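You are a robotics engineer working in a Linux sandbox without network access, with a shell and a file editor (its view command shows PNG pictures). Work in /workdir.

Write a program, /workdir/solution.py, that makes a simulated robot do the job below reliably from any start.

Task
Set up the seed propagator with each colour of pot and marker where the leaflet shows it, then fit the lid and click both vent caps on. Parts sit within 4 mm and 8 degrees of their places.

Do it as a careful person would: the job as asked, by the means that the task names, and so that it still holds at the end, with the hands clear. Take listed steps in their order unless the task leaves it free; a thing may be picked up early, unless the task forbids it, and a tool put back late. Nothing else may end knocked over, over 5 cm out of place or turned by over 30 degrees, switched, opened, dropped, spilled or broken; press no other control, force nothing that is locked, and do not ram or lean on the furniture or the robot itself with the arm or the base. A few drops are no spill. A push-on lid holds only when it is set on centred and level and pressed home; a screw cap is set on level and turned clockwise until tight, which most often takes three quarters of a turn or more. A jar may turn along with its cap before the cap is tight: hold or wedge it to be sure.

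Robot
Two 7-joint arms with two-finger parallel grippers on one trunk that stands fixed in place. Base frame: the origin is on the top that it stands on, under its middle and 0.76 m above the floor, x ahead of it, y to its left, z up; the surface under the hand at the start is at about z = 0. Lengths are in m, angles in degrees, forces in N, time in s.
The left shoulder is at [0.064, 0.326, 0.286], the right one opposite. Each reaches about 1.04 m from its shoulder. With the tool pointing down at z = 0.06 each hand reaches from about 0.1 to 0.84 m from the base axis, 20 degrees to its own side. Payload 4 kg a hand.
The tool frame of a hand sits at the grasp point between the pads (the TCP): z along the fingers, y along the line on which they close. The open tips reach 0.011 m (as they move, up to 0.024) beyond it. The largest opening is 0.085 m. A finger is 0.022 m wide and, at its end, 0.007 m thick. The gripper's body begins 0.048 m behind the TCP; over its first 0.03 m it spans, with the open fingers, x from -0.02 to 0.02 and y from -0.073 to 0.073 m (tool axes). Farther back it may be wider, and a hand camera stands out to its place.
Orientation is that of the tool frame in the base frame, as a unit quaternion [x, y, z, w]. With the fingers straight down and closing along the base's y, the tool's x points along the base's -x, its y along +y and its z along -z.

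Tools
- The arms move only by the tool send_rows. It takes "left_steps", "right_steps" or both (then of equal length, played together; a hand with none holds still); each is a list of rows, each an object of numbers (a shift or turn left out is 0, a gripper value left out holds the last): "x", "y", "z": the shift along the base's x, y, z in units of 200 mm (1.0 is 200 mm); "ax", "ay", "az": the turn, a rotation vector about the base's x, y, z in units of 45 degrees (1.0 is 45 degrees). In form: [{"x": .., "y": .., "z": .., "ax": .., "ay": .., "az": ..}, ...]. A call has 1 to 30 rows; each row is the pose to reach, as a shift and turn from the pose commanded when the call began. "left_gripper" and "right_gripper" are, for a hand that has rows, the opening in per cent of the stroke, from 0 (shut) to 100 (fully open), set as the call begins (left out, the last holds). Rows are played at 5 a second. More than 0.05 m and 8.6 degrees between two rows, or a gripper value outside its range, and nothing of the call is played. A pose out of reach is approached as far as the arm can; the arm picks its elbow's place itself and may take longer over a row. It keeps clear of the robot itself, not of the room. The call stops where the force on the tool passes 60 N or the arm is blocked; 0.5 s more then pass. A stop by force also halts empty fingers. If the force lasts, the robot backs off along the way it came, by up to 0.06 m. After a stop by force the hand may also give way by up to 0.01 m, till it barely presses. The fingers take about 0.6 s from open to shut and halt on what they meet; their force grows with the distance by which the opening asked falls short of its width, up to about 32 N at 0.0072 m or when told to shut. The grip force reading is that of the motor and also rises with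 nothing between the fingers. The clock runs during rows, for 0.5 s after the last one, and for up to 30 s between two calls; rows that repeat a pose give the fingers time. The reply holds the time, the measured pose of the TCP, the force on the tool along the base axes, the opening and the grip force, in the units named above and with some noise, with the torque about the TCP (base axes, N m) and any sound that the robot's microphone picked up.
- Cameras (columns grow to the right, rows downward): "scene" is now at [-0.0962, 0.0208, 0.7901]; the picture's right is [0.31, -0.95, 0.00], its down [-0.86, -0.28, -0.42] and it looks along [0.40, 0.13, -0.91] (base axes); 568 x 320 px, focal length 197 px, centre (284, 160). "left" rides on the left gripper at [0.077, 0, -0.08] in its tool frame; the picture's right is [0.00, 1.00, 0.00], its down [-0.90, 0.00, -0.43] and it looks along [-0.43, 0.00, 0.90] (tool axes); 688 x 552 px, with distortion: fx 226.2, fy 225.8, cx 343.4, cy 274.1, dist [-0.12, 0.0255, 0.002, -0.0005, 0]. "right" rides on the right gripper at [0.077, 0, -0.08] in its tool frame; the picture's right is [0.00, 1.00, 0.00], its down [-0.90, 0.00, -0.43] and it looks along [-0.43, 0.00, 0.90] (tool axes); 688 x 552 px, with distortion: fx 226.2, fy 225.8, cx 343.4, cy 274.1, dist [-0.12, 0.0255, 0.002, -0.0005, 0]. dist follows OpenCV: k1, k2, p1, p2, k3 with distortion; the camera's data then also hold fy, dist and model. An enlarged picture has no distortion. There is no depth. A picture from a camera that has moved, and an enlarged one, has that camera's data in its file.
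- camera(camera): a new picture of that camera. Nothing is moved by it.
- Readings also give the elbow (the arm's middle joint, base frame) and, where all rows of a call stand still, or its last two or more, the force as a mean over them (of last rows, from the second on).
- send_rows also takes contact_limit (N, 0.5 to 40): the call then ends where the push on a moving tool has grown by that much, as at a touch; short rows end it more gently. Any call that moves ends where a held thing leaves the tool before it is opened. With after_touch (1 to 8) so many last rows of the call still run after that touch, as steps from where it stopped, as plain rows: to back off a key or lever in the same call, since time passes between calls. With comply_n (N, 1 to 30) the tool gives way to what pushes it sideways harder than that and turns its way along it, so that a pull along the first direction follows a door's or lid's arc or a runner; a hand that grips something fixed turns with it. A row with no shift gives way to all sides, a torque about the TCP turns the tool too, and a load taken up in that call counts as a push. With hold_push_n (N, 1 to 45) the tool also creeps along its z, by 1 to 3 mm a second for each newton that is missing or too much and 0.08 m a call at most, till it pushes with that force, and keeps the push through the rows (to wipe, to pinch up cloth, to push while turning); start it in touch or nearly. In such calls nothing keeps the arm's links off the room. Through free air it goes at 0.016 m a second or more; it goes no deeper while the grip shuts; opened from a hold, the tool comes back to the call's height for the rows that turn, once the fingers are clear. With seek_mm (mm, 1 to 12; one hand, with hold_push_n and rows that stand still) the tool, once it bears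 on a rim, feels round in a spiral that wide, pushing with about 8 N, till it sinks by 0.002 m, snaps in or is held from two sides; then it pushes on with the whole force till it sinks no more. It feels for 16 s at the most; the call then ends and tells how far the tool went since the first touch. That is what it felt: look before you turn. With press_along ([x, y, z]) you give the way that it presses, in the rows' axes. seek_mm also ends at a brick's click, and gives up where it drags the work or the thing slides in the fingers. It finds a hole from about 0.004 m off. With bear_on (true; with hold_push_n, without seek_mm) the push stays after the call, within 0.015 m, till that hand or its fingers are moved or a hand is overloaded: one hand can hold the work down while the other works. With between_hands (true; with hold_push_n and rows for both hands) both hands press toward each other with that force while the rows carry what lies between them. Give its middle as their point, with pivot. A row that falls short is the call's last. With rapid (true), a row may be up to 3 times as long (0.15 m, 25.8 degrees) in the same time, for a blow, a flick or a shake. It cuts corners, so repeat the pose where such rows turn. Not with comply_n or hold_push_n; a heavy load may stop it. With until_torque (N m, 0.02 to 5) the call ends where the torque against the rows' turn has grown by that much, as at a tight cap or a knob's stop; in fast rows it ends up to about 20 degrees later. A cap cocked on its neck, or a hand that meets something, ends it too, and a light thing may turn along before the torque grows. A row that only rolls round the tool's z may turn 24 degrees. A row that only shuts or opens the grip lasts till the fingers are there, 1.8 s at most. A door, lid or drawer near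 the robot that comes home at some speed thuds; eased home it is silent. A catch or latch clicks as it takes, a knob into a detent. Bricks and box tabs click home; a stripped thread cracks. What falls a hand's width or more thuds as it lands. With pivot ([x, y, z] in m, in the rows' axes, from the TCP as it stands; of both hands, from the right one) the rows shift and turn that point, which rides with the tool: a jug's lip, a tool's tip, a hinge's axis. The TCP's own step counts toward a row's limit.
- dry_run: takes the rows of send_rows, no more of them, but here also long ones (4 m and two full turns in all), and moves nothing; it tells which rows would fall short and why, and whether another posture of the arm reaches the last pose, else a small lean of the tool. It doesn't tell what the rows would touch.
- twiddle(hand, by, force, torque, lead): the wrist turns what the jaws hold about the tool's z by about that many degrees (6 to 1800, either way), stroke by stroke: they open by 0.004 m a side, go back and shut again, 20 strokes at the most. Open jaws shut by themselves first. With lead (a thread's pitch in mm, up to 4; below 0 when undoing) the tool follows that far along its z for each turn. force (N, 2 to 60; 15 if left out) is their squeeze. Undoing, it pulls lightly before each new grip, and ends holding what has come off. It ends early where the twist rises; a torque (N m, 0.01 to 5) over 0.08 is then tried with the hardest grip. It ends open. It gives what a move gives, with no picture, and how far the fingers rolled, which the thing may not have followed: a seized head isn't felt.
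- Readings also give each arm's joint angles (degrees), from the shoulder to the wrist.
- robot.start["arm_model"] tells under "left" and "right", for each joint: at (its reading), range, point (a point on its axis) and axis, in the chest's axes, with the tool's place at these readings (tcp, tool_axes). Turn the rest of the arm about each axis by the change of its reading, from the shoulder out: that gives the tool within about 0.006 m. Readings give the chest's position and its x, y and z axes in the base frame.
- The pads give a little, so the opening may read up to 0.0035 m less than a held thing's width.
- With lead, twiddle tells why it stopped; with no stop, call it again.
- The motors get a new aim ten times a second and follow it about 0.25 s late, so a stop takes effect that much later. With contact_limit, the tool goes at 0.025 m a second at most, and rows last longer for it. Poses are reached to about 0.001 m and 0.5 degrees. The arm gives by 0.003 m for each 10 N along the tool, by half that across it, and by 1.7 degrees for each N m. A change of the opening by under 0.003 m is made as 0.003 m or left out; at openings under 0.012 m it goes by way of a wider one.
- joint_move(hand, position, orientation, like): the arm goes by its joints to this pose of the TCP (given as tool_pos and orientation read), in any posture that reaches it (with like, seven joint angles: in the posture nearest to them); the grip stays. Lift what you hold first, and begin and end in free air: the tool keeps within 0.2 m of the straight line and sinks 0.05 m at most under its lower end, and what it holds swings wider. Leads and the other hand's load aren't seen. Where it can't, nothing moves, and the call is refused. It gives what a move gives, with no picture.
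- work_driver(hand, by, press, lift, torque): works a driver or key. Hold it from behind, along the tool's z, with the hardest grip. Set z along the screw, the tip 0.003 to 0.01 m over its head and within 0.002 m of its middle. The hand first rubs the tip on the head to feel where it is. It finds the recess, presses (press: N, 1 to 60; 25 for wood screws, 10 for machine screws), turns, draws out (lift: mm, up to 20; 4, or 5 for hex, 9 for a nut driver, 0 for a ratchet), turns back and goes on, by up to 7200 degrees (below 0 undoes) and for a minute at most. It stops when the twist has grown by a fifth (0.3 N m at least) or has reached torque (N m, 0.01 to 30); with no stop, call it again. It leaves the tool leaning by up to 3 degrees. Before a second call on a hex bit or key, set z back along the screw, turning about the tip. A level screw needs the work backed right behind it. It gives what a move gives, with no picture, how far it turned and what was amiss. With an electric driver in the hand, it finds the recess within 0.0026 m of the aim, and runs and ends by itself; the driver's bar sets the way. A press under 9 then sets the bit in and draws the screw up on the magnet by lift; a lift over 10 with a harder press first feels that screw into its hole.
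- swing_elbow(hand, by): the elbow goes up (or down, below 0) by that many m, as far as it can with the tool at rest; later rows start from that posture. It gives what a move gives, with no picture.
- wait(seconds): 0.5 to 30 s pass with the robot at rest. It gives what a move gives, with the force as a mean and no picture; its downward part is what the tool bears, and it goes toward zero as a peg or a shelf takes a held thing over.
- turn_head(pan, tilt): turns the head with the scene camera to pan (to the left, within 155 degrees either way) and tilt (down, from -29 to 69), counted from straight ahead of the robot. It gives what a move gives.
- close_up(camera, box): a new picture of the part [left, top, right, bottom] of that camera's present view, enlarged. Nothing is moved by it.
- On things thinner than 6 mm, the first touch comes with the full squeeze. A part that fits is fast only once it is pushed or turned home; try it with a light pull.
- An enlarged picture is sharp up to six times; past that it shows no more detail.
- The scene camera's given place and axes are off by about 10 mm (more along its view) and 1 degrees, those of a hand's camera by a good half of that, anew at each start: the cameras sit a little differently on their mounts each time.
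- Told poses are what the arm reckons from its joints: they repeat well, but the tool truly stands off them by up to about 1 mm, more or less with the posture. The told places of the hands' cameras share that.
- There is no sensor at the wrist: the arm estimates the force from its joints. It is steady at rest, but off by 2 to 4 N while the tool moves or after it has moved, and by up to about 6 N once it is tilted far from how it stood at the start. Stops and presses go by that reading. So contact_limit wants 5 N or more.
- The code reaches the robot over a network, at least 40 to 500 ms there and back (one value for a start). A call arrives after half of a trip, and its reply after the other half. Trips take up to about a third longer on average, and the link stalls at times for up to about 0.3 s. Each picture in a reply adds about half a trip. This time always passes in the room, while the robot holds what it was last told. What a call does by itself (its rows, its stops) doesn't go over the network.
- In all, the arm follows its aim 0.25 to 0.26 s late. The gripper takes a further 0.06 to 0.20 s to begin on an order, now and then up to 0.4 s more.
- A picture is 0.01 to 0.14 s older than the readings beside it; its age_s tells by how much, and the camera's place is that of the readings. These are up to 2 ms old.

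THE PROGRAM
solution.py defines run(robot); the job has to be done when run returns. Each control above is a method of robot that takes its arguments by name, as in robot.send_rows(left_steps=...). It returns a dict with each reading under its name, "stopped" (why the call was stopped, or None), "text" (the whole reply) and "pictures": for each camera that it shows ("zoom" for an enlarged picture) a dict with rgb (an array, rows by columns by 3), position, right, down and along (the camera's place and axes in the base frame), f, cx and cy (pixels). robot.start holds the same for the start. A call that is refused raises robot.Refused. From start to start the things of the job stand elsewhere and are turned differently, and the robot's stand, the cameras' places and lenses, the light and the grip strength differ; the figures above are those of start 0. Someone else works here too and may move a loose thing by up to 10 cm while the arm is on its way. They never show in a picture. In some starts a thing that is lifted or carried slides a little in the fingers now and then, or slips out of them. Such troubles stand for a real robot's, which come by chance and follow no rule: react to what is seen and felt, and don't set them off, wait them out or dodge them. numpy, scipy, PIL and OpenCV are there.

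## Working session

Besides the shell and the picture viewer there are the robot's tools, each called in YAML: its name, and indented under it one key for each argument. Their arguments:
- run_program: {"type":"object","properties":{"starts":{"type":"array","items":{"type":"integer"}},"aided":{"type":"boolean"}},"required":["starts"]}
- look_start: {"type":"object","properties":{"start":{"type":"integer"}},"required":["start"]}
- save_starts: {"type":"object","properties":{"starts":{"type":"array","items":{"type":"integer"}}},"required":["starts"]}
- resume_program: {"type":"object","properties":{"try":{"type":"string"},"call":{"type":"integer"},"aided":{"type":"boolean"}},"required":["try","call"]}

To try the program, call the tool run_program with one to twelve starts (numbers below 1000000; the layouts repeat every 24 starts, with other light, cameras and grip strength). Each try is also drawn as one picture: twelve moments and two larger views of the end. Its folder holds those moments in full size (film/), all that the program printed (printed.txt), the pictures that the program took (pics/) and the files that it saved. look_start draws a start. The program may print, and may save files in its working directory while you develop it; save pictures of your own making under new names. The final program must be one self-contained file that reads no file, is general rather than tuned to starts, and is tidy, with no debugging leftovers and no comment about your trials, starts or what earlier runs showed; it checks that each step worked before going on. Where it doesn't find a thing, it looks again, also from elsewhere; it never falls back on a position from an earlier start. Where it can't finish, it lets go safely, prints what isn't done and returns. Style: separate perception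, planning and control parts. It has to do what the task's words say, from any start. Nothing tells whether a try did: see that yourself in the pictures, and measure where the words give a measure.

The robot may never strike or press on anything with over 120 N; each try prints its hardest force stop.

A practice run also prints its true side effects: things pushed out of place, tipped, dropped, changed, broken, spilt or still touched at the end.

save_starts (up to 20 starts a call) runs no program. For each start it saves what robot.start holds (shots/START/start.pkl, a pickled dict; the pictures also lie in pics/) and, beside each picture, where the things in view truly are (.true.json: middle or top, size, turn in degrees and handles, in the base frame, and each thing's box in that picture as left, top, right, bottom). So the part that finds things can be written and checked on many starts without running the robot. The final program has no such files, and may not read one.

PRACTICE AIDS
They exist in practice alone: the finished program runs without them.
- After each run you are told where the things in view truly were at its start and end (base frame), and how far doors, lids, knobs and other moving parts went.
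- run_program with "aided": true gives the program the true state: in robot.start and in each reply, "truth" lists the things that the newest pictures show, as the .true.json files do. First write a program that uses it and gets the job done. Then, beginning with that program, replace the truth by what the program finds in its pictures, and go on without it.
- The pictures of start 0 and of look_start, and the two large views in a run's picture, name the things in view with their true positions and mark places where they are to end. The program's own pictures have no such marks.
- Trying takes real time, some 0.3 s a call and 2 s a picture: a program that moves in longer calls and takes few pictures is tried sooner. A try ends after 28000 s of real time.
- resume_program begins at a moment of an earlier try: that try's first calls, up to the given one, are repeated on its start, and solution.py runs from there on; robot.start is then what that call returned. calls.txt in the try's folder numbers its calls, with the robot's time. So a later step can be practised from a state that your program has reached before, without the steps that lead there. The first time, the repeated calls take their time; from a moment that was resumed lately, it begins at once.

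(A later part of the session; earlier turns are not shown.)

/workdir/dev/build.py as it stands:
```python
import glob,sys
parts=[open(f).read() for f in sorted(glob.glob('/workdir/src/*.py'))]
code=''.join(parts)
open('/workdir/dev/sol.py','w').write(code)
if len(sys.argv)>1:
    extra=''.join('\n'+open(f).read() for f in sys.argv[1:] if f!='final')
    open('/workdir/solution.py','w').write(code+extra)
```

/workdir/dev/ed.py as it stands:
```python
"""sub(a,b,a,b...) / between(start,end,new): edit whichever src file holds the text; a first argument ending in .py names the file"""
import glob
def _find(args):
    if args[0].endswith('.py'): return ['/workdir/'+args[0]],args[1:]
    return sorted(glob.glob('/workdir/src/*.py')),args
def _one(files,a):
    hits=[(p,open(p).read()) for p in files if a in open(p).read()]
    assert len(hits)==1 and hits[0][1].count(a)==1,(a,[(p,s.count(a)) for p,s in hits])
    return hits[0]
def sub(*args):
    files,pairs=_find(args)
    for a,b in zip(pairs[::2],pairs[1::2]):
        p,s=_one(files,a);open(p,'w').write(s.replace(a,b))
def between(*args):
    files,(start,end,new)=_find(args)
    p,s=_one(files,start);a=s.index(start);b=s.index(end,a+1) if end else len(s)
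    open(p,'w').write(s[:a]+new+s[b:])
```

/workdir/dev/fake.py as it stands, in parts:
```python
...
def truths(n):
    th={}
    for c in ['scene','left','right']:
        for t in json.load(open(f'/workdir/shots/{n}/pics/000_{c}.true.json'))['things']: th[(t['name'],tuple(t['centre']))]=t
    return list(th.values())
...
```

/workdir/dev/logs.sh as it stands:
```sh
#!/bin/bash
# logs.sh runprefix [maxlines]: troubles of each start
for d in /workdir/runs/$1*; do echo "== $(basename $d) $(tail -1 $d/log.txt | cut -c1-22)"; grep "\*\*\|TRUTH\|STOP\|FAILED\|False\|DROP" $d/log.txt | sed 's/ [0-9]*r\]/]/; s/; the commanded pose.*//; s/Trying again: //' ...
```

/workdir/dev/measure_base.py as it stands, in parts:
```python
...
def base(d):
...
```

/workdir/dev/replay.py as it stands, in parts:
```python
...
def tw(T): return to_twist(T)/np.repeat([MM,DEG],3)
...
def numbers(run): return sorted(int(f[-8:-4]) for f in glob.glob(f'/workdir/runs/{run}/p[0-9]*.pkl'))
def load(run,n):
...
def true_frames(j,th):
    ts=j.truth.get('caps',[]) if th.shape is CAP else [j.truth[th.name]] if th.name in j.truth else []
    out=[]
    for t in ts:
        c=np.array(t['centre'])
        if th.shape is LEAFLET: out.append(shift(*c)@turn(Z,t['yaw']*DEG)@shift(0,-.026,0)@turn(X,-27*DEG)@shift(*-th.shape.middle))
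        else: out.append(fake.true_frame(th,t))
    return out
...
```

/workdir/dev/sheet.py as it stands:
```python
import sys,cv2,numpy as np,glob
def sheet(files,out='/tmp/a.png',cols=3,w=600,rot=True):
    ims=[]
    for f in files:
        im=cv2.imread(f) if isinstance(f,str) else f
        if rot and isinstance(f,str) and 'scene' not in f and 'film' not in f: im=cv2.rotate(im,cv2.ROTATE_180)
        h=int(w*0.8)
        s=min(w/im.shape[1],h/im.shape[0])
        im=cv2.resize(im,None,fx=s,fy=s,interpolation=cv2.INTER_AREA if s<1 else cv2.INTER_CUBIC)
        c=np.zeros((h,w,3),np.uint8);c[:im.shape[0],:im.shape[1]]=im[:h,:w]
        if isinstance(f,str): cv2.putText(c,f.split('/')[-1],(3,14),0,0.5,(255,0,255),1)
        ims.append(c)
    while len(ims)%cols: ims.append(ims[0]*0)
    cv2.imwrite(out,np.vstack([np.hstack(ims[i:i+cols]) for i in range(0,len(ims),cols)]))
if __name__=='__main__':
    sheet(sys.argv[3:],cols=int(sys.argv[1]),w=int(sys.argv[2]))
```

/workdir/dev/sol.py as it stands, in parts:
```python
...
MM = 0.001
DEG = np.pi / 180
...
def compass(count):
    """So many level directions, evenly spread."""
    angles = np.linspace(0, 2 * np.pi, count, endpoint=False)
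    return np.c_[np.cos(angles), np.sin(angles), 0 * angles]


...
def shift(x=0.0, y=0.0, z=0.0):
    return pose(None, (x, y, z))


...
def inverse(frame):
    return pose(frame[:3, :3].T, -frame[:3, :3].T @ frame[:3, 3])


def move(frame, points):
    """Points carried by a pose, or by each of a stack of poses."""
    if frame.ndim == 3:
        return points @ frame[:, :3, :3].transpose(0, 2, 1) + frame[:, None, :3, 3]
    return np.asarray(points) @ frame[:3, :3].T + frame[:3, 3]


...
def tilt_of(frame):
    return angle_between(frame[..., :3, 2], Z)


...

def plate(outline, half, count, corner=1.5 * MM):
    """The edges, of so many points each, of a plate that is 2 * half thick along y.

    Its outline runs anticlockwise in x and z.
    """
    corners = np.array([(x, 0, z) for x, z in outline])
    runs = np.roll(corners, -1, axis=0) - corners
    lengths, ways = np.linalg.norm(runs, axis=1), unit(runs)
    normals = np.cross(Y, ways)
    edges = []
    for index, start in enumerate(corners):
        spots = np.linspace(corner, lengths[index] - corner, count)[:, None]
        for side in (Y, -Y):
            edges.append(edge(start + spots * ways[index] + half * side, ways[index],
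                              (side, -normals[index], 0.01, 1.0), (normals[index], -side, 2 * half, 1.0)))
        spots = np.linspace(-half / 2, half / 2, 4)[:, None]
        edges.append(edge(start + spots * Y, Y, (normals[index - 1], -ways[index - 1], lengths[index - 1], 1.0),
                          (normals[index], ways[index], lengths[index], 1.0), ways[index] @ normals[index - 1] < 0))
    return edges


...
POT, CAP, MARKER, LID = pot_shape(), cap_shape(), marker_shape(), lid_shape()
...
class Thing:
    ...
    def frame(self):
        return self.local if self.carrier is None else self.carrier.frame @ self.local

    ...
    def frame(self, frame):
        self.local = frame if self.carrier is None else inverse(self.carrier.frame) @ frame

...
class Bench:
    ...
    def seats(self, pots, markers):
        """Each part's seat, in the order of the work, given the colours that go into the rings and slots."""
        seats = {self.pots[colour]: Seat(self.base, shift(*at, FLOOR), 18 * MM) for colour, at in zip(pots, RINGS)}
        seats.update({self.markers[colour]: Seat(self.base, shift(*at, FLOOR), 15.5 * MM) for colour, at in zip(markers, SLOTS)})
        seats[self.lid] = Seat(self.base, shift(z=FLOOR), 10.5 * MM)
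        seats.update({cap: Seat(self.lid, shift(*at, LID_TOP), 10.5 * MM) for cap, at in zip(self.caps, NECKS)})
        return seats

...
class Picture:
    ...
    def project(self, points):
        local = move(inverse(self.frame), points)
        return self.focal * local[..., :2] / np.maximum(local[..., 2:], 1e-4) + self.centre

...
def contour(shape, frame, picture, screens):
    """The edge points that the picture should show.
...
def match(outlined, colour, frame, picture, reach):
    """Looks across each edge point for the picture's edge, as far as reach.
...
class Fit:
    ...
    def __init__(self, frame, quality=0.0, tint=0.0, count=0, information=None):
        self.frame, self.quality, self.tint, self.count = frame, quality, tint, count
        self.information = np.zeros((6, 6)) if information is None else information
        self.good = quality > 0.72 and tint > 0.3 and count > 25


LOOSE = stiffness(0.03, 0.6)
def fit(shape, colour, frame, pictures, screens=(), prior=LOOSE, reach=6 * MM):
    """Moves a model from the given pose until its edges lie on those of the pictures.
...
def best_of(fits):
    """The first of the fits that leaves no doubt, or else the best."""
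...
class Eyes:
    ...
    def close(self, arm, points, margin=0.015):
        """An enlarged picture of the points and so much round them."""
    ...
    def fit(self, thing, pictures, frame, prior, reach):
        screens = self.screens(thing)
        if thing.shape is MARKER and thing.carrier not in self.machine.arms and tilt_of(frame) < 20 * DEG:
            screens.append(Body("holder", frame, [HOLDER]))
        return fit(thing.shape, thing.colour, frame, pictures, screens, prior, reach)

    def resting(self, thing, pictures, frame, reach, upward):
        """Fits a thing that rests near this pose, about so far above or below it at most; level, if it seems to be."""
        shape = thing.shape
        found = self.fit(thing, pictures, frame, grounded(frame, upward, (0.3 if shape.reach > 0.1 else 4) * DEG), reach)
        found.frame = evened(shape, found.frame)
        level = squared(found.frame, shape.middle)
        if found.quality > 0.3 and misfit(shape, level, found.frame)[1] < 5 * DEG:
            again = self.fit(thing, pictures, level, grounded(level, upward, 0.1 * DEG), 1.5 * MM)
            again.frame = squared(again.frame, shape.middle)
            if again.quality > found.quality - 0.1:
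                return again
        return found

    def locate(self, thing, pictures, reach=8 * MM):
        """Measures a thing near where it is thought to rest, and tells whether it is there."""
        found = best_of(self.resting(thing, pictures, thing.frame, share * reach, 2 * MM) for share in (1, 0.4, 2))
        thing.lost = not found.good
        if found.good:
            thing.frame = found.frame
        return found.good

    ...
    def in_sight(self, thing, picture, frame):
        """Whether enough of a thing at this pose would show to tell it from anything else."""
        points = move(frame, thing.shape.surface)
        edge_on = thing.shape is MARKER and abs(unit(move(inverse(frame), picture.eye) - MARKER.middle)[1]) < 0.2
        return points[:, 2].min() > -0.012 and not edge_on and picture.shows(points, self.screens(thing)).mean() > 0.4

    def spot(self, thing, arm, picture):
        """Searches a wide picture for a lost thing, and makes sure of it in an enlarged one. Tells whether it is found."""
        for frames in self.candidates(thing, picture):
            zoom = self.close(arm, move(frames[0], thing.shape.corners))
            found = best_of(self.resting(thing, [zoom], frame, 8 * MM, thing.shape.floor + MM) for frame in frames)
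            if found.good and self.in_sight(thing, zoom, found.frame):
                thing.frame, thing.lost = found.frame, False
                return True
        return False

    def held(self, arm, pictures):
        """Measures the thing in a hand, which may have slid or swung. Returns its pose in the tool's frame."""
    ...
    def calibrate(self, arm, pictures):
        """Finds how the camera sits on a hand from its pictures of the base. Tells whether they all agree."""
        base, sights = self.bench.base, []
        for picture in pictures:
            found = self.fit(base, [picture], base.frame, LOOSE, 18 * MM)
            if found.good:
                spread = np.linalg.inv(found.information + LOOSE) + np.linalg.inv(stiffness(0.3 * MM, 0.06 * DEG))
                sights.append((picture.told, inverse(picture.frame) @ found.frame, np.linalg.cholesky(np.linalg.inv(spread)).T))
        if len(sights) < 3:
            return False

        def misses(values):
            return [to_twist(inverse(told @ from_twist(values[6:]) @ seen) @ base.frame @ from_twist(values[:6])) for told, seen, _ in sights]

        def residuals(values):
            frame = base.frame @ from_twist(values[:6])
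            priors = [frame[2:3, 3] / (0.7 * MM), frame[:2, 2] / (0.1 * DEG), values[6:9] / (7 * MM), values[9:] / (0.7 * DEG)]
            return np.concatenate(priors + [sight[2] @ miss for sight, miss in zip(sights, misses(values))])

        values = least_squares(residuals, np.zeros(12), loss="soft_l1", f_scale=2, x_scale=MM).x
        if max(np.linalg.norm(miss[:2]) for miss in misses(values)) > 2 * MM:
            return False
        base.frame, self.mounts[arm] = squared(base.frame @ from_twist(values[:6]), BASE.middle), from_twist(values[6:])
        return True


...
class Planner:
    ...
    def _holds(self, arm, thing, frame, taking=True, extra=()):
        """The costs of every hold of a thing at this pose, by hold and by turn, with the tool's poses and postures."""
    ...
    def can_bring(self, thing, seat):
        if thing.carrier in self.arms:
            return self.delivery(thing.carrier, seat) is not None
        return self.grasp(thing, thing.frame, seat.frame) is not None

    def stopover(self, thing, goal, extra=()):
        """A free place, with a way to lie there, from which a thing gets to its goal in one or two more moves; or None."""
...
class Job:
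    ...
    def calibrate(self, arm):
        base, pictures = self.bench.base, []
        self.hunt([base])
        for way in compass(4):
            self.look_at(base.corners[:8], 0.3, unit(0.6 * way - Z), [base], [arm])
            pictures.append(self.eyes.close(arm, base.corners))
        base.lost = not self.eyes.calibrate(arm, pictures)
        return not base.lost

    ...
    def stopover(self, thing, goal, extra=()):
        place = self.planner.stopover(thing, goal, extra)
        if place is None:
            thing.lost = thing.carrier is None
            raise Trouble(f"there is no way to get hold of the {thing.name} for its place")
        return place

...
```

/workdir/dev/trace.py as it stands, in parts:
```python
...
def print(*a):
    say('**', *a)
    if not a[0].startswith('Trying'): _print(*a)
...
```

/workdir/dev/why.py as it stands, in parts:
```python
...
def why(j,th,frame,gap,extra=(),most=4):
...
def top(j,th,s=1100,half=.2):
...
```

```bash
cd /workdir; cat > /tmp/m.py <<'E'
import sys;sys.path.insert(0,'/workdir/dev')
from replay import *
import fake
np.set_printoptions(precision=2)
print([ (t['name'],{k:v for k,v in t.items() if k not in('name','box','centre')}) for t in fake.truths(0) if 'marker' in t['name']][:1])
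H=np.zeros((5,5));g=np.zeros(5);ims=[]
for run in sorted(glob.glob('/workdir/runs/013*')):
    run=run.split('/')[-1];done=set()
    for n in numbers(run):
        j,a,p=load(run,n);th=a.load
        if th is None or th.shape is not MARKER or j.wide or th.name in done: continue
        done.add(th.name);t=j.truth[th.name]
        T=a.frame@j.eyes.held(a,[p])
        o=contour(MARKER,T,p,[]);pull,off,sharp,tint,pix=match(o,th.colour,T,p,.8*MM)
        P=o[0];side=np.sign(move(inverse(T),p.eye)[1])
        groups={'stem':(np.abs(o[1][:,2])>.9)&(P[:,2]<.056),'neck':(np.abs(o[1][:,0])>.9)&(np.abs(P[:,2]-.0567)<.001),'tip':(np.abs(o[1][:,0])>.9)&(P[:,2]<.001),'top':(np.abs(o[1][:,0])>.9)&(P[:,2]>.079)&o[3],'crease':(np.abs(o[1][:,0])>.9)&(P[:,2]>.079)&~o[3]}
        print(run,n,th.colour,'err',(move(T,MARKER.middle)-t['centre'])/MM,'tilt %.1f/%s'%(tilt_of(T)/DEG,t.get('tilt')),{k:round(float(np.median(off[m])*pix[0]/MM),2) for k,m in groups.items() if m.any()})
        if len(ims)<4 and n>230:
            c=p.project(move(T,np.array([0,0,.003])));im=cv2.getRectSubPix(p.rgb,(120,90),c.tolist());ims.append(cv2.rotate(cv2.resize((np.clip(im[:,:,::-1]*1.5,0,1)*255).astype(np.uint8),None,fx=4,fy=4,interpolation=cv2.INTER_CUBIC),cv2.ROTATE_180))
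cv2.imwrite('/tmp/a.png',np.hstack(ims[:3]))
E
python3 /tmp/m.py
```

```text
[('lettuce plant marker', {'size': [0.038, 0.003, 0.08], 'yaw': -90.0, 'tilt': 0, 'foot_top_z': [0.01, 0.09]})]
013_start73 201 yellow err [-0.64 -0.61  0.25] tilt 0.6/1 {'stem': 0.02, 'neck': 0.06, 'tip': -0.0, 'top': 0.0, 'crease': -0.54}
013_start73 270 blue err [-1.3  -0.84 -0.18] tilt 0.1/0 {'stem': -0.01, 'neck': 0.03, 'tip': -0.01, 'top': -0.02, 'crease': -0.47}
013_start73 292 white err [ 0.36 -0.22  1.62] tilt 0.3/0 {'stem': -0.05, 'neck': 0.13, 'tip': -0.02, 'top': 0.04, 'crease': -0.42}
013_start73 332 red err [-0.94 -0.13 -0.97] tilt 1.1/0 {'stem': -0.04, 'neck': 0.05, 'tip': -0.07, 'top': -0.09, 'crease': -0.16}
013_start75 197 yellow err [-0.17  0.01  1.74] tilt 0.6/0 {'stem': -0.01, 'neck': 0.13, 'tip': -0.01, 'top': 0.02, 'crease': -0.51}
013_start75 221 blue err [-0.27  0.2   1.27] tilt 0.4/0 {'stem': 0.01, 'neck': 0.06, 'tip': -0.01, 'top': 0.03, 'crease': -0.45}
013_start75 243 white err [0.24 0.24 1.55] tilt 0.2/0 {'stem': -0.02, 'neck': 0.04, 'tip': -0.01, 'top': 0.02, 'crease': -0.47}
013_start75 313 red err [-1.38  0.59 -0.08] tilt 0.4/0 {'stem': -0.08, 'neck': 0.04, 'tip': -0.02, 'top': 0.11, 'crease': -0.51}
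013_start76 223 yellow err [0.03 0.16 0.64] tilt 0.4/0 {'stem': -0.0, 'neck': 0.06, 'tip': -0.02, 'top': 0.05, 'crease': -0.44}
013_start76 308 blue err [-0.81  0.26 -0.64] tilt 0.3/0 {'stem': 0.03, 'neck': 0.02, 'tip': -0.0, 'top': -0.01, 'crease': -0.5}
013_start76 362 white err [ 0.63 -1.52 -0.66] tilt 1.3/1 {'stem': -0.02, 'neck': 0.14, 'tip': -0.02, 'top': 0.16, 'crease': -0.21}
013_start76 387 red err [-0.51 -0.26 -1.08] tilt 0.4/1 {'stem': -0.08, 'neck': 0.04, 'tip': -0.01, 'top': 0.01, 'crease': -0.51}
013_start77 237 yellow err [1.11 0.39 0.96] tilt 0.5/1 {'stem': -0.11, 'neck': 0.07, 'tip': -0.04, 'top': -0.01, 'crease': -0.27}
013_start77 331 blue err [0.61 0.76 0.24] tilt 0.6/0 {'stem': 0.06, 'neck': 0.04, 'tip': -0.02, 'top': -0.01, 'crease': -0.35}
013_start77 357 white err [ 0.33  0.5  -0.51] tilt 1.3/0 {'stem': -0.11, 'neck': -0.0, 'tip': -0.03, 'top': -0.04, 'crease': -0.02}
013_start77 380 red err [-0.2  -0.21 -1.04] tilt 0.2/0 {'stem': -0.12, 'neck': 0.05, 'tip': -0.03, 'top': -0.01, 'crease': -0.45}
013_start78 213 yellow err [ 0.1  -0.45 -0.25] tilt 0.7/1 {'stem': 0.0, 'neck': 0.01, 'tip': -0.29, 'top': -0.0, 'crease': -0.28}
013_start78 239 blue err [ 0.52 -0.05  0.29] tilt 0.4/0 {'stem': 0.02, 'neck': 0.07, 'tip': -0.04, 'top': -0.04, 'crease': -0.23}
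013_start78 261 white err [-0.22 -0.    0.4 ] tilt 0.2/0 {'stem': -0.08, 'neck': 0.07, 'tip': -0.08, 'top': -0.12, 'crease': -0.33}
013_start78 284 red err [-0.03 -0.43 -0.38] tilt 0.2/0 {'stem': -0.11, 'neck': 0.03, 'tip': -0.03, 'top': -0.01, 'crease': -0.44}
013_start80 292 yellow err [0.24 0.4  0.22] tilt 0.2/0 {'stem': -0.01, 'neck': 0.11, 'tip': 0.01, 'top': 0.05, 'crease': -0.62}
013_start80 373 blue err [-1.14 -0.41 -1.48] tilt 0.9/1 {'stem': 0.09, 'neck': 0.04, 'tip': 0.01, 'top': 0.01, 'crease': -0.59}
013_start80 403 white err [ 0.21 -0.68  1.25] tilt 0.4/0 {'stem': -0.11, 'neck': 0.03, 'tip': -0.06, 'top': -0.06, 'crease': -0.44}
013_start80 425 red err [-0.96 -0.14 -0.43] tilt 0.1/0 {'stem': -0.12, 'neck': 0.02, 'tip': -0.02, 'top': -0.01, 'crease': -0.53}
013_start84 196 yellow err [-1.59  0.11  1.07] tilt 0.3/1 {'stem': -0.04, 'neck': 0.05, 'tip': -0.02, 'top': -0.02, 'crease': -0.37}
013_start84 269 blue err [-1.    0.07  0.44] tilt 0.7/0 {'stem': 0.0, 'neck': 0.06, 'tip': -0.0, 'top': 0.01, 'crease': -0.1}
013_start84 291 white err [-1.01 -0.01  1.04] tilt 0.7/0 {'stem': -0.03, 'neck': 0.05, 'tip': 0.0, 'top': 0.08, 'crease': 0.03}
013_start84 313 red err [-1.41  0.25  1.51] tilt 0.6/0 {'stem': 0.0, 'neck': 0.09, 'tip': -0.0, 'top': 0.12, 'crease': -0.02}
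```

View /tmp/a.png

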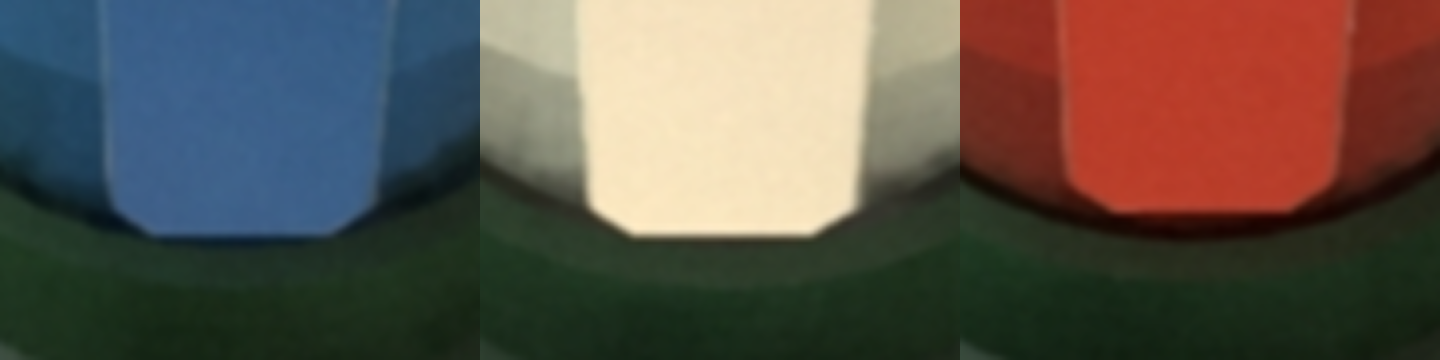

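```bash
cd /workdir; cat > /tmp/e.py <<'E'
import sys;sys.path.insert(0,'/workdir/dev')
from ed import *
sub('self.good = quality > 0.72 and tint > 0.3 and count > 25','self.good = quality > 0.72 and count > 25',
'''            if again.quality > found.quality - 0.1:
                return again''','''            if again.quality > found.quality - 0.1:
                again.good |= found.good
                return again''',
'if found.good and self.in_sight(thing, zoom, found.frame):','if found.good and found.tint > 0.3 and self.in_sight(thing, zoom, found.frame):',
'''            found = self.fit(base, [picture], base.frame, LOOSE, 18 * MM)
''','''            offsets = np.r_[np.zeros((1, 3)), 0.02 * compass(8), 0.04 * compass(8)]
            found = best_of(self.fit(base, [picture], shift(*offset) @ base.frame, LOOSE, 16 * MM) for offset in offsets)
''',
'pictures.append(self.eyes.close(arm, base.corners))','pictures.append(self.eyes.close(arm, base.corners, margin=0.035))',
'def plate(outline, half, count, corner=1.5 * MM)','def plate(outline, half, count, corner=2 * MM)')
E
python3 /tmp/e.py; python3 dev/build.py; grep -n "calibrate\|spot base\|scan" runs/013_start85/log.txt | head -20; cat > /tmp/cal.py <<'E'
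import sys;sys.path.insert(0,'/workdir/dev')
from replay import *
import re,time
for run in sys.argv[1:]:
    for line in open(f'/workdir/runs/{run}/log.txt'):
        m=re.match(r'\[(\d+) .*\] calibrate (\w+) (\w+)',line)
        if not m: continue
        ns=[n for n in numbers(run) if n<=int(m[1])][-4:]
        ps=[load(run,n) for n in ns];j,a,_=ps[-1];t=time.time()
        r=j.eyes.calibrate(a,[p[2] for p in ps])
        print(run,m[1],m[2],m[3],'->',r,tw(j.eyes.mounts[a]),(j.bench.base.middle-j.truth['base']['centre'])/MM,'%.1fs'%(time.time()-t))
E
python3 /tmp/cal.py 013_start85 013_start78 013_start76 013_start75 013_start73
```

```text
1:[0 0s 0r] scan [300. 330.   0.] [ 0.4  0.  -0.9] ['base']
2:[4 5s 11r]   spot base MISS zooms 1
3:[4 5s 11r] scan [300.   0.   0.] [ 0.4  0.  -0.9] ['base']
4:[9 16s 24r]   spot base err [18.1  2.2 -8.4] tilt 0.0/0 yaw -89.9/-90.0 zooms 1
5:[23 46s 47r] calibrate left False [0. 0. 0. 0. 0. 0.] err [18.1  2.2 -8.4] tilt 0.0/0 yaw -89.9/-90.0
6:[23 46s 47r] scan [313.1  -7.8   0. ] [ 0.4  0.  -0.9] ['base']
7:[27 53s 58r]   spot base err [18.3  2.6 -8.7] tilt 0.0/0 yaw -89.9/-90.0 zooms 1
8:[41 89s 87r] calibrate left False [0. 0. 0. 0. 0. 0.] err [18.3  2.6 -8.7] tilt 0.0/0 yaw -89.9/-90.0
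9:[41 89s 87r] scan [313.3  -7.4   0. ] [ 0.4  0.  -0.9] ['base']
10:[45 96s 105r]   spot base err [18.2  2.4 -8.5] tilt 0.0/0 yaw -89.9/-90.0 zooms 1
11:[59 132s 131r] calibrate left False [0. 0. 0. 0. 0. 0.] err [18.2  2.4 -8.5] tilt 0.0/0 yaw -89.9/-90.0
12:[59 132s 131r] scan [313.2  -7.6   0. ] [ 0.4  0.  -0.9] ['base']
13:[63 139s 148r]   spot base err [18.4  2.4 -8.2] tilt 0.0/0 yaw -89.9/-90.0 zooms 1
14:[77 175s 172r] calibrate left False [0. 0. 0. 0. 0. 0.] err [18.4  2.4 -8.2] tilt 0.0/0 yaw -89.9/-90.0
15:[77 175s 172r] scan [313.4  -7.6   0. ] [ 0.4  0.  -0.9] ['base']
16:[81 181s 183r]   spot base err [18.3  2.2 -8.5] tilt 0.0/0 yaw -89.9/-90.0 zooms 1
17:[95 217s 210r] calibrate left False [0. 0. 0. 0. 0. 0.] err [18.3  2.2 -8.5] tilt 0.0/0 yaw -89.9/-90.0
18:[95 217s 210r] scan [313.3  -7.8   0. ] [ 0.4  0.  -0.9] ['base']
19:[99 224s 221r]   spot base err [18.2  2.4 -8.4] tilt 0.0/0 yaw -89.9/-90.0 zooms 1
20:[113 260s 246r] calibrate left False [0. 0. 0. 0. 0. 0.] err [18.2  2.4 -8.4] tilt 0.0/0 yaw -89.9/-90.0
013_start85 23 left False -> True [ 0.2  0.5 -6.6 -0.  -0.3 -0.2] [-1.2 -0.1  0.1] 1.4s
013_start85 41 left False -> True [ 0.3  0.6 -6.7 -0.  -0.3 -0.1] [-1.2 -0.   0.2] 1.3s
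013_start85 59 left False -> True [ 0.1  0.7 -6.7 -0.  -0.3 -0.2] [-1.2 -0.2  0.2] 1.4s
013_start85 77 left False -> True [ 0.3  0.6 -6.7 -0.  -0.3 -0.1] [-1.3  0.   0.2] 1.4s
013_start85 95 left False -> True [ 0.4  0.5 -6.7 -0.  -0.3 -0.1] [-1.2 -0.1  0.1] 1.4s
013_start85 113 left False -> True [ 0.4  0.8 -6.8 -0.  -0.3 -0.1] [-1.2  0.   0.3] 1.5s
013_start78 22 left False -> True [-2.2 -2.3 -4.9 -0.1  0.3  0.3] [ 0.8 -0.4 -0. ] 0.9s
013_start78 40 left True -> True [-2.2 -2.2 -4.8 -0.1  0.3  0.3] [ 0.4 -0.3 -0.1] 0.3s
013_start78 55 right True -> True [ 2.9  5.5 -2.5 -0.2 -0.  -0.1] [-0.5 -0.4 -0.1] 0.3s
013_start76 41 left True -> True [  4.6   3.8 -14.   -0.6  -0.1   0.1] [ 0.2 -0.4  0.2] 0.3s
013_start76 54 right True -> True [-7.3  4.9  0.6  0.1 -0.1  0.6] [ 0.5 -1.6  0.2] 0.3s
013_start75 18 left True -> True [ 2.8  3.5 -2.4 -0.3 -0.4  0.1] [-0.7 -0.1  0.3] 0.3s
013_start75 32 right True -> True [ 5.9  2.5 -9.5 -0.4 -0.3 -0.3] [ 0.2 -1.6 -0.3] 0.3s
013_start73 27 left True -> True [  3.3   1.4 -11.6   0.2   0.3   0. ] [-0.9 -0.3  0.3] 0.3s
013_start73 40 right True -> True [-0.5  0.4 -5.1 -0.1  0.1  0.5] [ 0.6  0.4 -0.1] 0.3s
```

```bash
cd /workdir; time python3 dev/t_fit.py 013_start7 013_start80 2>&1 | tail -40
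```

```text
WRONG 013_start80,404,blue marker dcolour off 1.0 0 q 0.93 n 105 tint 0.00
WRONG 013_start80,413,white marker dcolour off 0.9 0 q 1.00 n 112 tint 0.00
WRONG 013_start80,417,red marker dcolour off 1.8 1 q 1.00 n 112 tint 0.00
WRONG 013_start80,420,red marker dcolour off 1.1 1 q 0.98 n 112 tint 0.00
WRONG 013_start80,426,red pot dcolour off 0.9 0 q 0.98 n 141 tint 0.00
WRONG 013_start80,426,blue marker dcolour off 0.6 0 q 0.90 n 112 tint 0.00
WRONG 013_start80,434,red pot dcolour off 1.3 0 q 0.99 n 146 tint 0.00
WRONG 013_start80,434,blue marker dcolour off 0.7 1 q 0.97 n 112 tint 0.00
WRONG 013_start80,442,red pot dcolour off 1.2 0 q 0.98 n 148 tint 0.00
WRONG 013_start80,442,blue marker dcolour off 0.4 1 q 0.97 n 112 tint 0.00
WRONG 013_start80,521,white pot dcolour off 0.9 0 q 0.92 n 183 tint 0.00
WRONG 013_start80,521,blue pot dcolour off 3.1 3 q 0.90 n 78 tint 0.00
WRONG 013_start80,521,yellow pot dcolour off 1.4 0 q 0.87 n 140 tint 0.00
WRONG 013_start80,524,yellow pot dcolour off 0.3 0 q 0.90 n 163 tint 0.00
WRONG 013_start80,531,yellow marker dcolour off 1.0 1 q 0.92 n 106 tint 0.00
WRONG 013_start80,534,red pot dcolour off 0.3 0 q 0.96 n 181 tint 0.00
WRONG 013_start80,534,white pot dcolour off 1.2 0 q 0.89 n 189 tint 0.00
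WRONG 013_start80,534,white marker dcolour off 1.6 0 q 0.96 n 112 tint 0.00
WRONG 013_start80,535,yellow marker dcolour off 0.5 0 q 0.99 n 115 tint 0.00
WRONG 013_start80,536,blue marker dcolour off 0.8 0 q 0.96 n 111 tint 0.00
WRONG 013_start80,537,white pot dcolour off 1.0 0 q 0.98 n 197 tint 0.00
WRONG 013_start80,538,red pot dcolour off 0.4 0 q 0.97 n 191 tint 0.00
WRONG 013_start80,539,yellow pot dcolour off 0.6 0 q 1.00 n 145 tint 0.00
WRONG 013_start80,539,yellow marker dcolour off 0.6 0 q 0.98 n 114 tint 0.00
WRONG 013_start80,540,blue marker dcolour off 0.8 0 q 0.96 n 111 tint 0.00
WRONG 013_start80,541,white marker dcolour off 0.9 0 q 0.95 n 112 tint 0.00
WRONG 013_start80,546,red pot dcolour off 2.2 0 q 0.83 n 187 tint 0.00
miss  013_start80,546,white pot d4 off 2.8 0 q 0.53 n 171 tint 0.49
WRONG 013_start80,546,blue marker dcolour off 1.9 0 q 0.85 n 103 tint 0.00
WRONG 013_start80,546,yellow marker dcolour off 1.9 0 q 0.99 n 109 tint 0.00
WRONG 013_start80,550,white pot dcolour off 3.1 0 q 0.78 n 187 tint 0.00
WRONG 013_start80,550,white marker dcolour off 3.7 0 q 0.96 n 113 tint 0.00
WRONG 013_start80,550,yellow marker dcolour off 2.5 1 q 0.68 n 114 tint 0.00
WRONG 013_start80,567,white pot dcolour off 4.0 0 q 0.72 n 136 tint 0.00
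WRONG 013_start80,567,yellow marker dcolour off 2.4 0 q 0.93 n 90 tint 0.00
marker near ok 0.97 832 right q [0.79, 0.87, 0.95, 0.99] wrong q [0.29, 0.49, 0.56, 0.85] tint right [0.22, 0.36, 0.52, 0.89] other colour 0.34 accepted wrong 188
pot near ok 0.99 1484 right q [0.22, 0.3, 0.9, 0.96] wrong q [0.16, 0.29, 0.41, 0.71] tint right [0.01, 0.51, 0.7, 0.9] other colour 0.17 accepted wrong 347
cap near ok 0.98 198 right q [0.67, 0.92, 0.97, 0.99] wrong q [0.15, 0.25, 0.42, 0.87] tint right [0.21, 0.38, 0.57, 0.93] other colour 0 accepted wrong 0
base near ok 0.99 312 right q [0.44, 0.73, 0.89, 0.94] wrong q [0.22, 0.55, 0.65, 0.76] tint right [0.57, 0.65, 0.74, 0.92] other colour 0 accepted wrong 2
lid near ok 0.97 105 right q [0.47, 0.72, 0.85, 0.89] wrong q [0.17, 0.4, 0.46, 0.67] tint right [0.54, 0.56, 0.69, 0.8] other colour 0 accepted wrong 0
real	1m17.102s
user	2m11.626s
sys	0m1.691s
```

```bash
cd /workdir; dev/logs.sh 013 14 170 | grep -v "start85" | head -110
```

```text
== 013_start73 [656 1373s 1584r] ** D
[103 244s]   TRUTH moved blue pot [0.186, 0.332, 0.027] -> [0.24, 0.375, 0.027] 0
[106 248s]   locate blue pot False q0.09 t0.00 n223 err [-53.9 -43.2   0.2] tilt 0.6/0
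[106 248s] ** the blue pot is not where it was.
[218 466s] ** the yellow marker does not stay lined up with its place.
[221 471s]   held FAILED 0.7395833333333334 err [ 1.  -0.8 -7.2] tilt 0.3/6 yaw 84.4/-96.0
[221 471s] ** the yellow marker cannot be made out in the hand.
[224 474s]   held FAILED 0.6841085271317828 err [ 1.1 -0.9 -7.6] tilt 0.2/6 yaw 84.4/-96.0
[224 474s] ** the yellow marker cannot be made out in the hand.
[227 478s]   held FAILED 0.7131782945736433 err [ 1.1 -0.9 -7.6] tilt 0.2/6 yaw 84.4/-96.0
[227 478s] ** the yellow marker cannot be made out in the hand.
[239 508s] ** the yellow marker does not go down into its place.
[247 529s]   held FAILED 0.7014652014652014 err [ 0.2 -0.8 -7.7] tilt 0.3/6 yaw 84.6/-96.0
[247 529s] ** the yellow marker cannot be made out in the hand.
[247 529s] ** Putting off the yellow marker.
== 013_start75 [452 739s 893r] ** Don
[97 183s] ** joint_move was refused: it found no way there; nothing moved.
[98 185s] ** joint_move was refused: it found no way there; nothing moved.
[108 200s] ** no clear way for the right arm.
[109 206s] ** no clear way for the right arm.
[110 212s] ** no clear way for the right arm.
[143 271s]   locate base False q0.69 t0.65 n360 err [-0.7 -0.1  0.5] tilt 0.0/0 yaw -93.2/-93.0
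[143 271s] ** the base is not where it was.
[253 447s] ** the white marker does not sit right.
[328 550s]   locate base False q0.72 t0.67 n360 err [-1.3 -1.9  0.2] tilt 0.0/0 yaw -93.1/-93.0
[452 739s] ** Done: pots, markers, lid and both vent caps are fitted.
== 013_start76 [449 801s 973r] ** Not
[99 201s]   TRUTH moved yellow pot [0.246, 0.441, 0.027] -> [0.279, 0.493, 0.027] 0
[100 201s]   locate yellow pot False q0.14 t0.01 n242 err [-33.3 -56.2   0.1] tilt 1.1/0
[102 204s] ** the yellow pot has moved.
[164 308s] ** the white pot is not where it was.
[231 407s]   held FAILED 0.7894736842105263 err [ 1.   0.2 -8.6] tilt 0.2/6 yaw 92.0/-88.0
[231 407s] ** the yellow marker cannot be made out in the hand.
[242 422s] ** the yellow marker does not go down into its place.
[253 436s] ** the yellow marker does not go down into its place.
[264 451s] ** the yellow marker does not go down into its place.
[275 466s] ** the yellow marker does not go down into its place.
[286 480s] ** the yellow marker does not go down into its place.
[286 480s] ** Putting off the yellow marker.
[292 496s]   TRUTH moved yellow marker [0.282, 0.46, 0.045] -> [0.316, 0.461, 0.002] 90
[325 552s]   locate white marker False q1.00 t0.24 n120 err [-0.7 -0.4 -0.5] tilt 0.0/0 yaw 89.7/-90.0
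== 013_start77 [568 1049s 1279r] ** D
[258 470s] ** the yellow marker does not stay lined up with its place.
[269 486s] ** the yellow marker does not go down into its place.
[274 501s]   held FAILED 0.7318982387475539 err [-1.8  0.1 -5.4] tilt 0.2/7 yaw -87.8/92.0
[274 501s] ** the yellow marker cannot be made out in the hand.
[285 518s] ** the yellow marker does not go down into its place.
[288 521s]   held FAILED 0.6976744186046512 err [-1.8  0.6 -6.4] tilt 0.2/7 yaw -87.8/92.0
[288 521s] ** the yellow marker cannot be made out in the hand.
[309 569s] ** the yellow marker does not go down into its place.
[309 569s] ** Putting off the yellow marker.
[316 596s]   TRUTH moved yellow marker [0.242, 0.439, 0.05] -> [0.275, 0.441, 0.012] 90
[451 848s] ** no clear way for the right arm.
[452 854s] ** joint_move was refused: it found no way there; nothing moved.
[453 857s] ** joint_move was refused: it found no way there; nothing moved.
[554 1022s]   TRUTH moved lid [0.268, 0.109, 0.08] -> [0.269, 0.109, 0.084] 1
== 013_start78 [416 642s 793r] ** Don
[22 36s] calibrate left False [0. 0. 0. 0. 0. 0.] err [  3.9 -23.9  -0.1] tilt 0.0/0 yaw -88.0/-88.0
[199 325s] ** the yellow marker is not where it was.
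[416 642s] ** Done: pots, markers, lid and both vent caps are fitted.
== 013_start80 [646 1123s 1326r] ** D
[88 160s]   STOP send_rows stopped in row 5 (left hand): the held thing left the tool
[88 160s] ** the yellow pot is not between the fingers.
[89 162s]   TRUTH moved yellow pot [0.262, 0.449, 0.032] -> [0.264, 0.455, 0.026] 83
[178 334s]   locate white pot False q0.76 t0.05 n148 err [1.2 0.1 0.1] tilt 0.0/0
[180 336s] ** the white pot has moved.
[193 369s]   locate white pot False q0.90 t0.01 n149 err [-0.2 -0.5  0.5] tilt 0.0/0
[195 372s] ** the white pot has moved.
[208 405s]   locate white pot False q0.83 t0.01 n148 err [ 0.  -0.7  0.1] tilt 0.0/0
[210 408s] ** the white pot has moved.
[223 437s]   locate white pot False q0.89 t0.00 n149 err [-0.3 -0.6  0.6] tilt 0.0/0
[225 440s] ** the white pot has moved.
[316 577s] ** the yellow marker does not go down into its place.
[328 598s]   held FAILED 0.7306201550387598 err [-1.   0.  -7.3] tilt 0.1/6 yaw -84.0/96.0
[328 598s] ** the yellow marker cannot be made out in the hand.
== 013_start84 [552 882s 1089r] ** Do
[209 323s] ** the yellow marker does not stay lined up with its place.
[212 326s]   held FAILED 0.7129277566539923 err [-1.8 -0.6 -8.7] tilt 0.1/5 yaw 92.0/-89.0
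[212 326s] ** the yellow marker cannot be made out in the hand.
[215 328s]   held FAILED 0.7129277566539923 err [-1.6 -0.5 -8.8] tilt 0.1/5 yaw 92.0/-89.0
[215 328s] ** the yellow marker cannot be made out in the hand.
[226 341s] ** the yellow marker does not go down into its place.
[230 354s]   held FAILED 0.6081330868761553 err [-0.1  1.3 -8.1] tilt 0.2/5 yaw -88.4/90.0
[230 354s] ** the yellow marker cannot be made out in the hand.
[233 356s]   held FAILED 0.6434108527131783 err [-0.1  1.2 -8.2] tilt 0.2/5 yaw -87.9/91.0
[233 356s] ** the yellow marker cannot be made out in the hand.
[233 356s] ** Putting off the yellow marker.
[238 367s]   TRUTH moved yellow marker [0.2, 0.238, 0.05] -> [0.232, 0.239, 0.012] 90
[248 384s]   locate blue marker False q0.91 t0.30 n122 err [-0.8 -0.1 -0.5] tilt 0.0/0 yaw 88.6/-91.0
[250 386s] ** the blue marker has moved.
[23 46s] calibrate left False [0. 0. 0. 0. 0. 0.] err [18.1  2.2 -8.4] tilt 0.0/0 yaw -89.9/-90.0
[41 89s] calibrate left False [0. 0. 0. 0. 0. 0.] err [18.3  2.6 -8.7] tilt 0.0/0 yaw -89.9/-90.0
[59 132s] calibrate left False [0. 0. 0. 0. 0. 0.] err [18.2  2.4 -8.5] tilt 0.0/0 yaw -89.9/-90.0
[77 175s] calibrate left False [0. 0. 0. 0. 0. 0.] err [18.4  2.4 -8.2] tilt 0.0/0 yaw -89.9/-90.0
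[95 217s] calibrate left False [0. 0. 0. 0. 0. 0.] err [18.3  2.2 -8.5] tilt 0.0/0 yaw -89.9/-90.0
[113 260s] calibrate left False [0. 0. 0. 0. 0. 0.] err [18.2  2.4 -8.4] tilt 0.0/0 yaw -89.9/-90.0
[113 260s] ** Stopped: a step failed again and again.
[115 265s] ** Not done: red pot, white pot, blue pot, yellow pot, red marker, white marker, blue marker, yellow marker, lid, vent cap 1, vent cap 2.
```

```bash
cd /workdir; sed -n '126,128p;139,152p;172,178p' runs/013_start76/log.txt | cut -c1-220; cat dev/why.py; cat dev/t_drop.py
```

```text
[286 480s 567r] ** Putting off the yellow marker.
[292 496s 588r]   TRUTH moved yellow marker [0.282, 0.46, 0.045] -> [0.316, 0.461, 0.002] 90
[293 497s 589r] take blue marker to base [331.1 -48.3  16.8]
[318 540s 645r] take white marker to base [219.6  35.5  16.6]
[322 546s 651r]   locate white marker True q1.00 t0.42 n120 err [-0.6 -0.7 -1. ] tilt 0.0/0 yaw 89.9/-90.0
[325 552s 656r]   locate white marker False q1.00 t0.24 n120 err [-0.7 -0.4 -0.5] tilt 0.0/0 yaw 89.7/-90.0
[327 555s 658r] ** Trying again: the white marker has moved.
[327 555s 658r] scan [399.4 171.3   0. ] [ 0.4  0.  -0.9] ['white marker']
[332 562s 669r]   spot white marker err [ 0.2 -0.7 -0.9] tilt 0.0/0 yaw 90.7/-90.0 zooms 1
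[332 562s 669r] take white marker to base [219.6  35.5  16.6]
[339 576s 679r]   locate white marker True q1.00 t0.41 n120 err [-0.9 -0.5 -1. ] tilt 0.0/0 yaw 90.0/-90.0
[342 581s 685r]   locate white marker False q0.99 t0.29 n120 err [-0.7 -0.2 -0.3] tilt 0.0/0 yaw 89.7/-90.0
[344 584s 687r] ** Trying again: the white marker has moved.
[344 584s 687r] scan [399.1 171.5   0. ] [ 0.4  0.  -0.9] ['white marker']
[351 594s 699r]   spot white marker err [ 0.1 -0.6 -0.5] tilt 0.0/0 yaw 90.7/-90.0 zooms 1
[351 594s 699r] take white marker to base [219.6  35.5  16.6]
[354 600s 703r]   locate white marker True q0.93 t0.93 n117 err [-0.  -1.2 -0.1] tilt 0.0/0 yaw 90.6/-90.0
[397 666s 787r] PLACED red marker 1.7 mm 0.1 deg
[397 666s 787r] scan [279.8 460.4   0. ] [ 0.4  0.  -0.9] ['yellow marker']
[403 675s 797r]   spot yellow marker err [ 1.2 -0.9 -2. ] tilt 90.0/90 yaw 90.7/91.0 zooms 1
[403 675s 804r] ** Trying again: there is no way to get hold of the yellow marker for its place.
[403 675s 804r] scan [317.2 460.1  -0. ] [ 0.4  0.  -0.9] ['yellow marker']
[407 686s 813r]   spot yellow marker err [ 1.2 -1.1 -2.1] tilt 90.0/90 yaw 90.7/91.0 zooms 1
[407 686s 820r] ** Trying again: there is no way to get hold of the yellow marker for its place.
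"""why.py kind i,i,..: why the holds of t_drop cases fail, with a top view"""
import sys;sys.path.insert(0,'/workdir/dev')
from t_drop import *
from sheet import sheet
def why(j,th,frame,gap,extra=(),most=4):
    sh=th.shape;best=[]
    for arm in j.arms:
        bodies=j.planner.obstacles(arm,[th])+list(extra);names=[x.name for x in bodies]+['self']
        for h in sh.holds:
            T=frame@np.array(sh.turns)@h.frame;T=T[(T[:,2,2]<-.2)&(abs(T[:,2,1])<.55)]
            if not len(T): continue
            q,ok=arm.chain.solve(T)
            for k in np.flatnonzero(ok):
                worst=(1,'')
                for i,S in enumerate((T[k:k+1],backed(T[k:k+1],BACK_OFF),raised(T[k:k+1],rise_to_carry(sh,frame)))):
                    q2,ok2=arm.chain.solve(S,q[k:k+1]);room=clearances(arm.chain,q2,bodies,[h.width,h.width+2*gap])[:,0]
                    worst=min(worst,(-.5,f'ik{i}') if not ok2[0] else (-.4,f'jump{i}') if np.abs(q2-q[k]).max()>45*DEG else (room.min(),f"{i}:{names[room.argmin()]}"))
                best.append((round(worst[0]/MM),f"{arm.side[0]} w{h.width/MM:.0f} l{h.lean/DEG:.0f} {worst[1]}"))
    return sorted(best,reverse=True)[:most]
def top(j,th,s=1100,half=.2):
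    im=np.full((int(2*half*s),)*2+(3,),255,np.uint8);c=th.middle
    COL=dict(red=(0,0,220),white=(170,170,170),blue=(220,80,0),yellow=(0,200,230),orange=(0,120,255),green=(80,160,0),board=(170,200,220))
    px=lambda P:np.c_[(c[1]-P[:,1]+half)*s,(c[0]-P[:,0]+half)*s].astype(np.int32)
    for t in j.bench.boards+[t for t in j.bench.things if t not in j.bench.boards]:
        if t.frame is not None:
            for so in t.shape.hull: (cv2.fillConvexPoly if t.shape.reach<.1 or t.shape is BOARD else lambda a,b,c:cv2.polylines(a,[b],True,c))(im,cv2.convexHull(px(move(t.frame,so.corners()))),COL[t.colour])
    for p in [(0,0,0)]+[a.chain.shoulder for a in j.arms]: cv2.circle(im,tuple(px(np.array([p]))[0].tolist()),int(.047*s),(0,0,0),-1)
    return im
if __name__=='__main__':
    ims=[]
    for i in sys.argv[2].split(','):
        j,b,seats,th=case(sys.argv[1],int(i));print(i,th.middle/MM,why(j,th,*((seats[th].frame,PUT_GAP) if len(sys.argv)>3 else (th.frame,3*MM))));ims.append(top(j,th))
    sheet(ims,'/tmp/a.png',5,330)
"""random lying poses: can the planner bring the thing home?"""
import sys;sys.path.insert(0,'/workdir/dev')
from replay import *
import time
from multiprocessing import Pool
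C=['yellow','blue','white','red']
def setup(k):
    j=Job(fake.Stub(k));b=j.bench;ts=fake.truths(k);fake.seed(b,ts);b.unsafe_below=.075
    for t in b.things: t.lost=t.frame is None
    if b.leaflet.frame is not None:
        t=[t for t in ts if t['name']=='leaflet'][0];j.truth={'leaflet':t};b.leaflet.frame=true_frames(j,b.leaflet)[0]
    else: b.leaflet.frame=shift(.5,.1,0)@turn(Z,-90*DEG)@turn(X,-27*DEG)
    dr={'fennel':0,'marigold':.143,'cosmos':.286,'sorrel':-.143}
    y0=[t['centre'][1]-dr[t['name'].split()[0]]-.098 for t in ts if 'drawer' in t['name']]
    left=.595+(y0[0] if y0 else 0);b.ends=(left-BENCH_LENGTH,left)
    for a in j.arms: a.joints=j.planner.home(a,0);a.frame=a.chain.forward(a.joints[None])[0][0]
    return j,b,b.seats(C,C)
def case(kind,i):
    rng=np.random.default_rng(i);j,b,seats=setup(i%24)
    if any(t.frame is None for t in b.parts+[b.base]): return None
    order=list(seats);idx=dict(pot=rng.integers(4),marker=4+rng.integers(4),cap=9+rng.integers(2))[kind];th=order[idx]
    for t in order[:idx]: t.frame=seats[t].frame
    a,g=th.middle,seats[th].frame[:3,3]
    for _ in range(300):
        p=a+(g-a)*rng.uniform(0,1)+rng.normal(size=3)*.04
        R=turn(Z,rng.uniform(0,7))@dict(pot=turn(Y,83*DEG),marker=turn(X,90*DEG),cap=turn(X,np.pi))[kind]
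        on=any(bd.frame is not None and bd.body().distance(np.array([[p[0],p[1],.005]]))[0]<0 for bd in b.boards)
        T=shift(p[0],p[1],.01*on)@th.shape.resting(R);S=move(T,th.shape.surface)
        if min(o.distance(S).min() for o in b.bodies([th]+b.boards)+b.room()[:1]+[x.bodies()[0] for x in j.arms])>.002: break
    else: return None
    th.frame=T;return j,b,seats,th
def work(i):
    c=case(sys.argv[1],i)
    if c is None: return None
    j,b,seats,th=c;pl=j.planner;pl.doubt=2;T=th.frame;t0=time.time();path=[]
    try:
        for _ in range(4):
            if pl.can_bring(th,seats[th]): break
            s=j.stopover(th,seats[th].frame);th.frame=s.frame;path.append(round(tilt_of(s.frame)/DEG))
        else: path.append('LOOP')
    except Trouble: path.append('FAIL' if any(np.isfinite(pl._holds(x,th,th.frame)[0]).any() for x in j.arms) else 'NOHOLD')
    return i,th.name,(move(T,th.shape.middle)/MM).round(),path,round(time.time()-t0,1)
if __name__=='__main__':
    res=[r for r in Pool(2).map(work,range(int(sys.argv[2])),1) if r]
    import collections
    print([(r[0],r[3][-1][0]) for r in res if any(isinstance(x,str) for x in r[3])])
    print(collections.Counter(str(r[3]) for r in res),'time',np.mean([r[4] for r in res]),max(r[4] for r in res))
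```

```bash
cd /workdir; cat > /tmp/w.py <<'E'
import sys;sys.path.insert(0,'/workdir/dev')
from why import *
import time
run,n,name=sys.argv[1].split(',')
n=max(k for k in numbers(run) if k<=int(n))
j,a,p=load(run,n);th=j.by[name];b=j.bench;b.unsafe_below=.075;seats=b.seats(C,C)
if len(sys.argv)>2: th.frame=true_frames(j,th)[0]
elif th.lost: j.eyes.locate(th,[p])
print(th.middle/MM,th.frame[:3,2],b.ends)
for d in (0,2):
    j.planner.doubt=d
    print('take',why(j,th,th.frame,j.planner.gap))
    print([ (a.side,[(round(h.width/MM),round(h.lean/DEG),round(c)) for h,c in zip(th.shape.holds,j.planner._holds(a,th,th.frame)[0].min(axis=1)) if np.isfinite(c)]) for a in j.arms])
    t=time.time();print('direct',j.planner.can_bring(th,seats[th]),j.planner.stopover(th,seats[th].frame),time.time()-t)
print('put',[ (a.side,[(round(h.width/MM),round(h.lean/DEG),round(c)) for h,c in zip(th.shape.holds,j.planner._holds(a,th,seats[th].frame,False)[0].min(axis=1)) if np.isfinite(c)]) for a in j.arms])
cv2.imwrite('/tmp/a.png',top(j,th,900,.45))
E
python3 /tmp/w.py "013_start76,407,yellow marker"
```

```text
[317.5 459.9  -1. ] [1. 0. 0.] (np.float64(-0.6949999999999985), np.float64(0.5950000000000015))
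take [(1, 'l w38 l90 0:top'), (1, 'l w38 l75 0:top'), (1, 'l w38 l-90 0:top'), (1, 'l w38 l-75 0:top')]
[('left', [(38, -90, 47), (38, -75, 39), (38, 75, 44), (38, 90, 43), (12, -90, 65), (12, -75, 39), (12, 75, 44), (12, 90, 61), (12, -90, 91), (12, -75, 39), (12, -60, 47), (12, 60, 66), (12, 75, 44), (12, 90, 86)]), ('right', [])]
direct False None 6.81526780128479
take [(1, 'l w38 l90 0:top'), (1, 'l w38 l75 0:top'), (1, 'l w38 l-90 0:top'), (1, 'l w38 l-75 0:top')]
[('left', [(38, -90, 67), (38, -75, 41), (38, 75, 68), (38, 90, 61), (12, -90, 71), (12, -75, 43), (12, 75, 48), (12, 90, 76), (12, -90, 107), (12, -75, 42), (12, -60, 58), (12, 60, 74), (12, 75, 58), (12, 90, 102)]), ('right', [])]
direct False None 7.230558156967163
put [('left', [(38, -45, 64), (38, -30, 39), (38, -15, 20), (38, 0, 7), (38, 15, 17), (38, 30, 27), (38, -30, 46), (38, 30, 47)]), ('right', [(38, -45, 54), (38, -30, 35), (38, -15, 21), (38, 0, 10), (38, 15, 22), (38, 30, 22), (38, -30, 41), (38, 30, 47)])]
```

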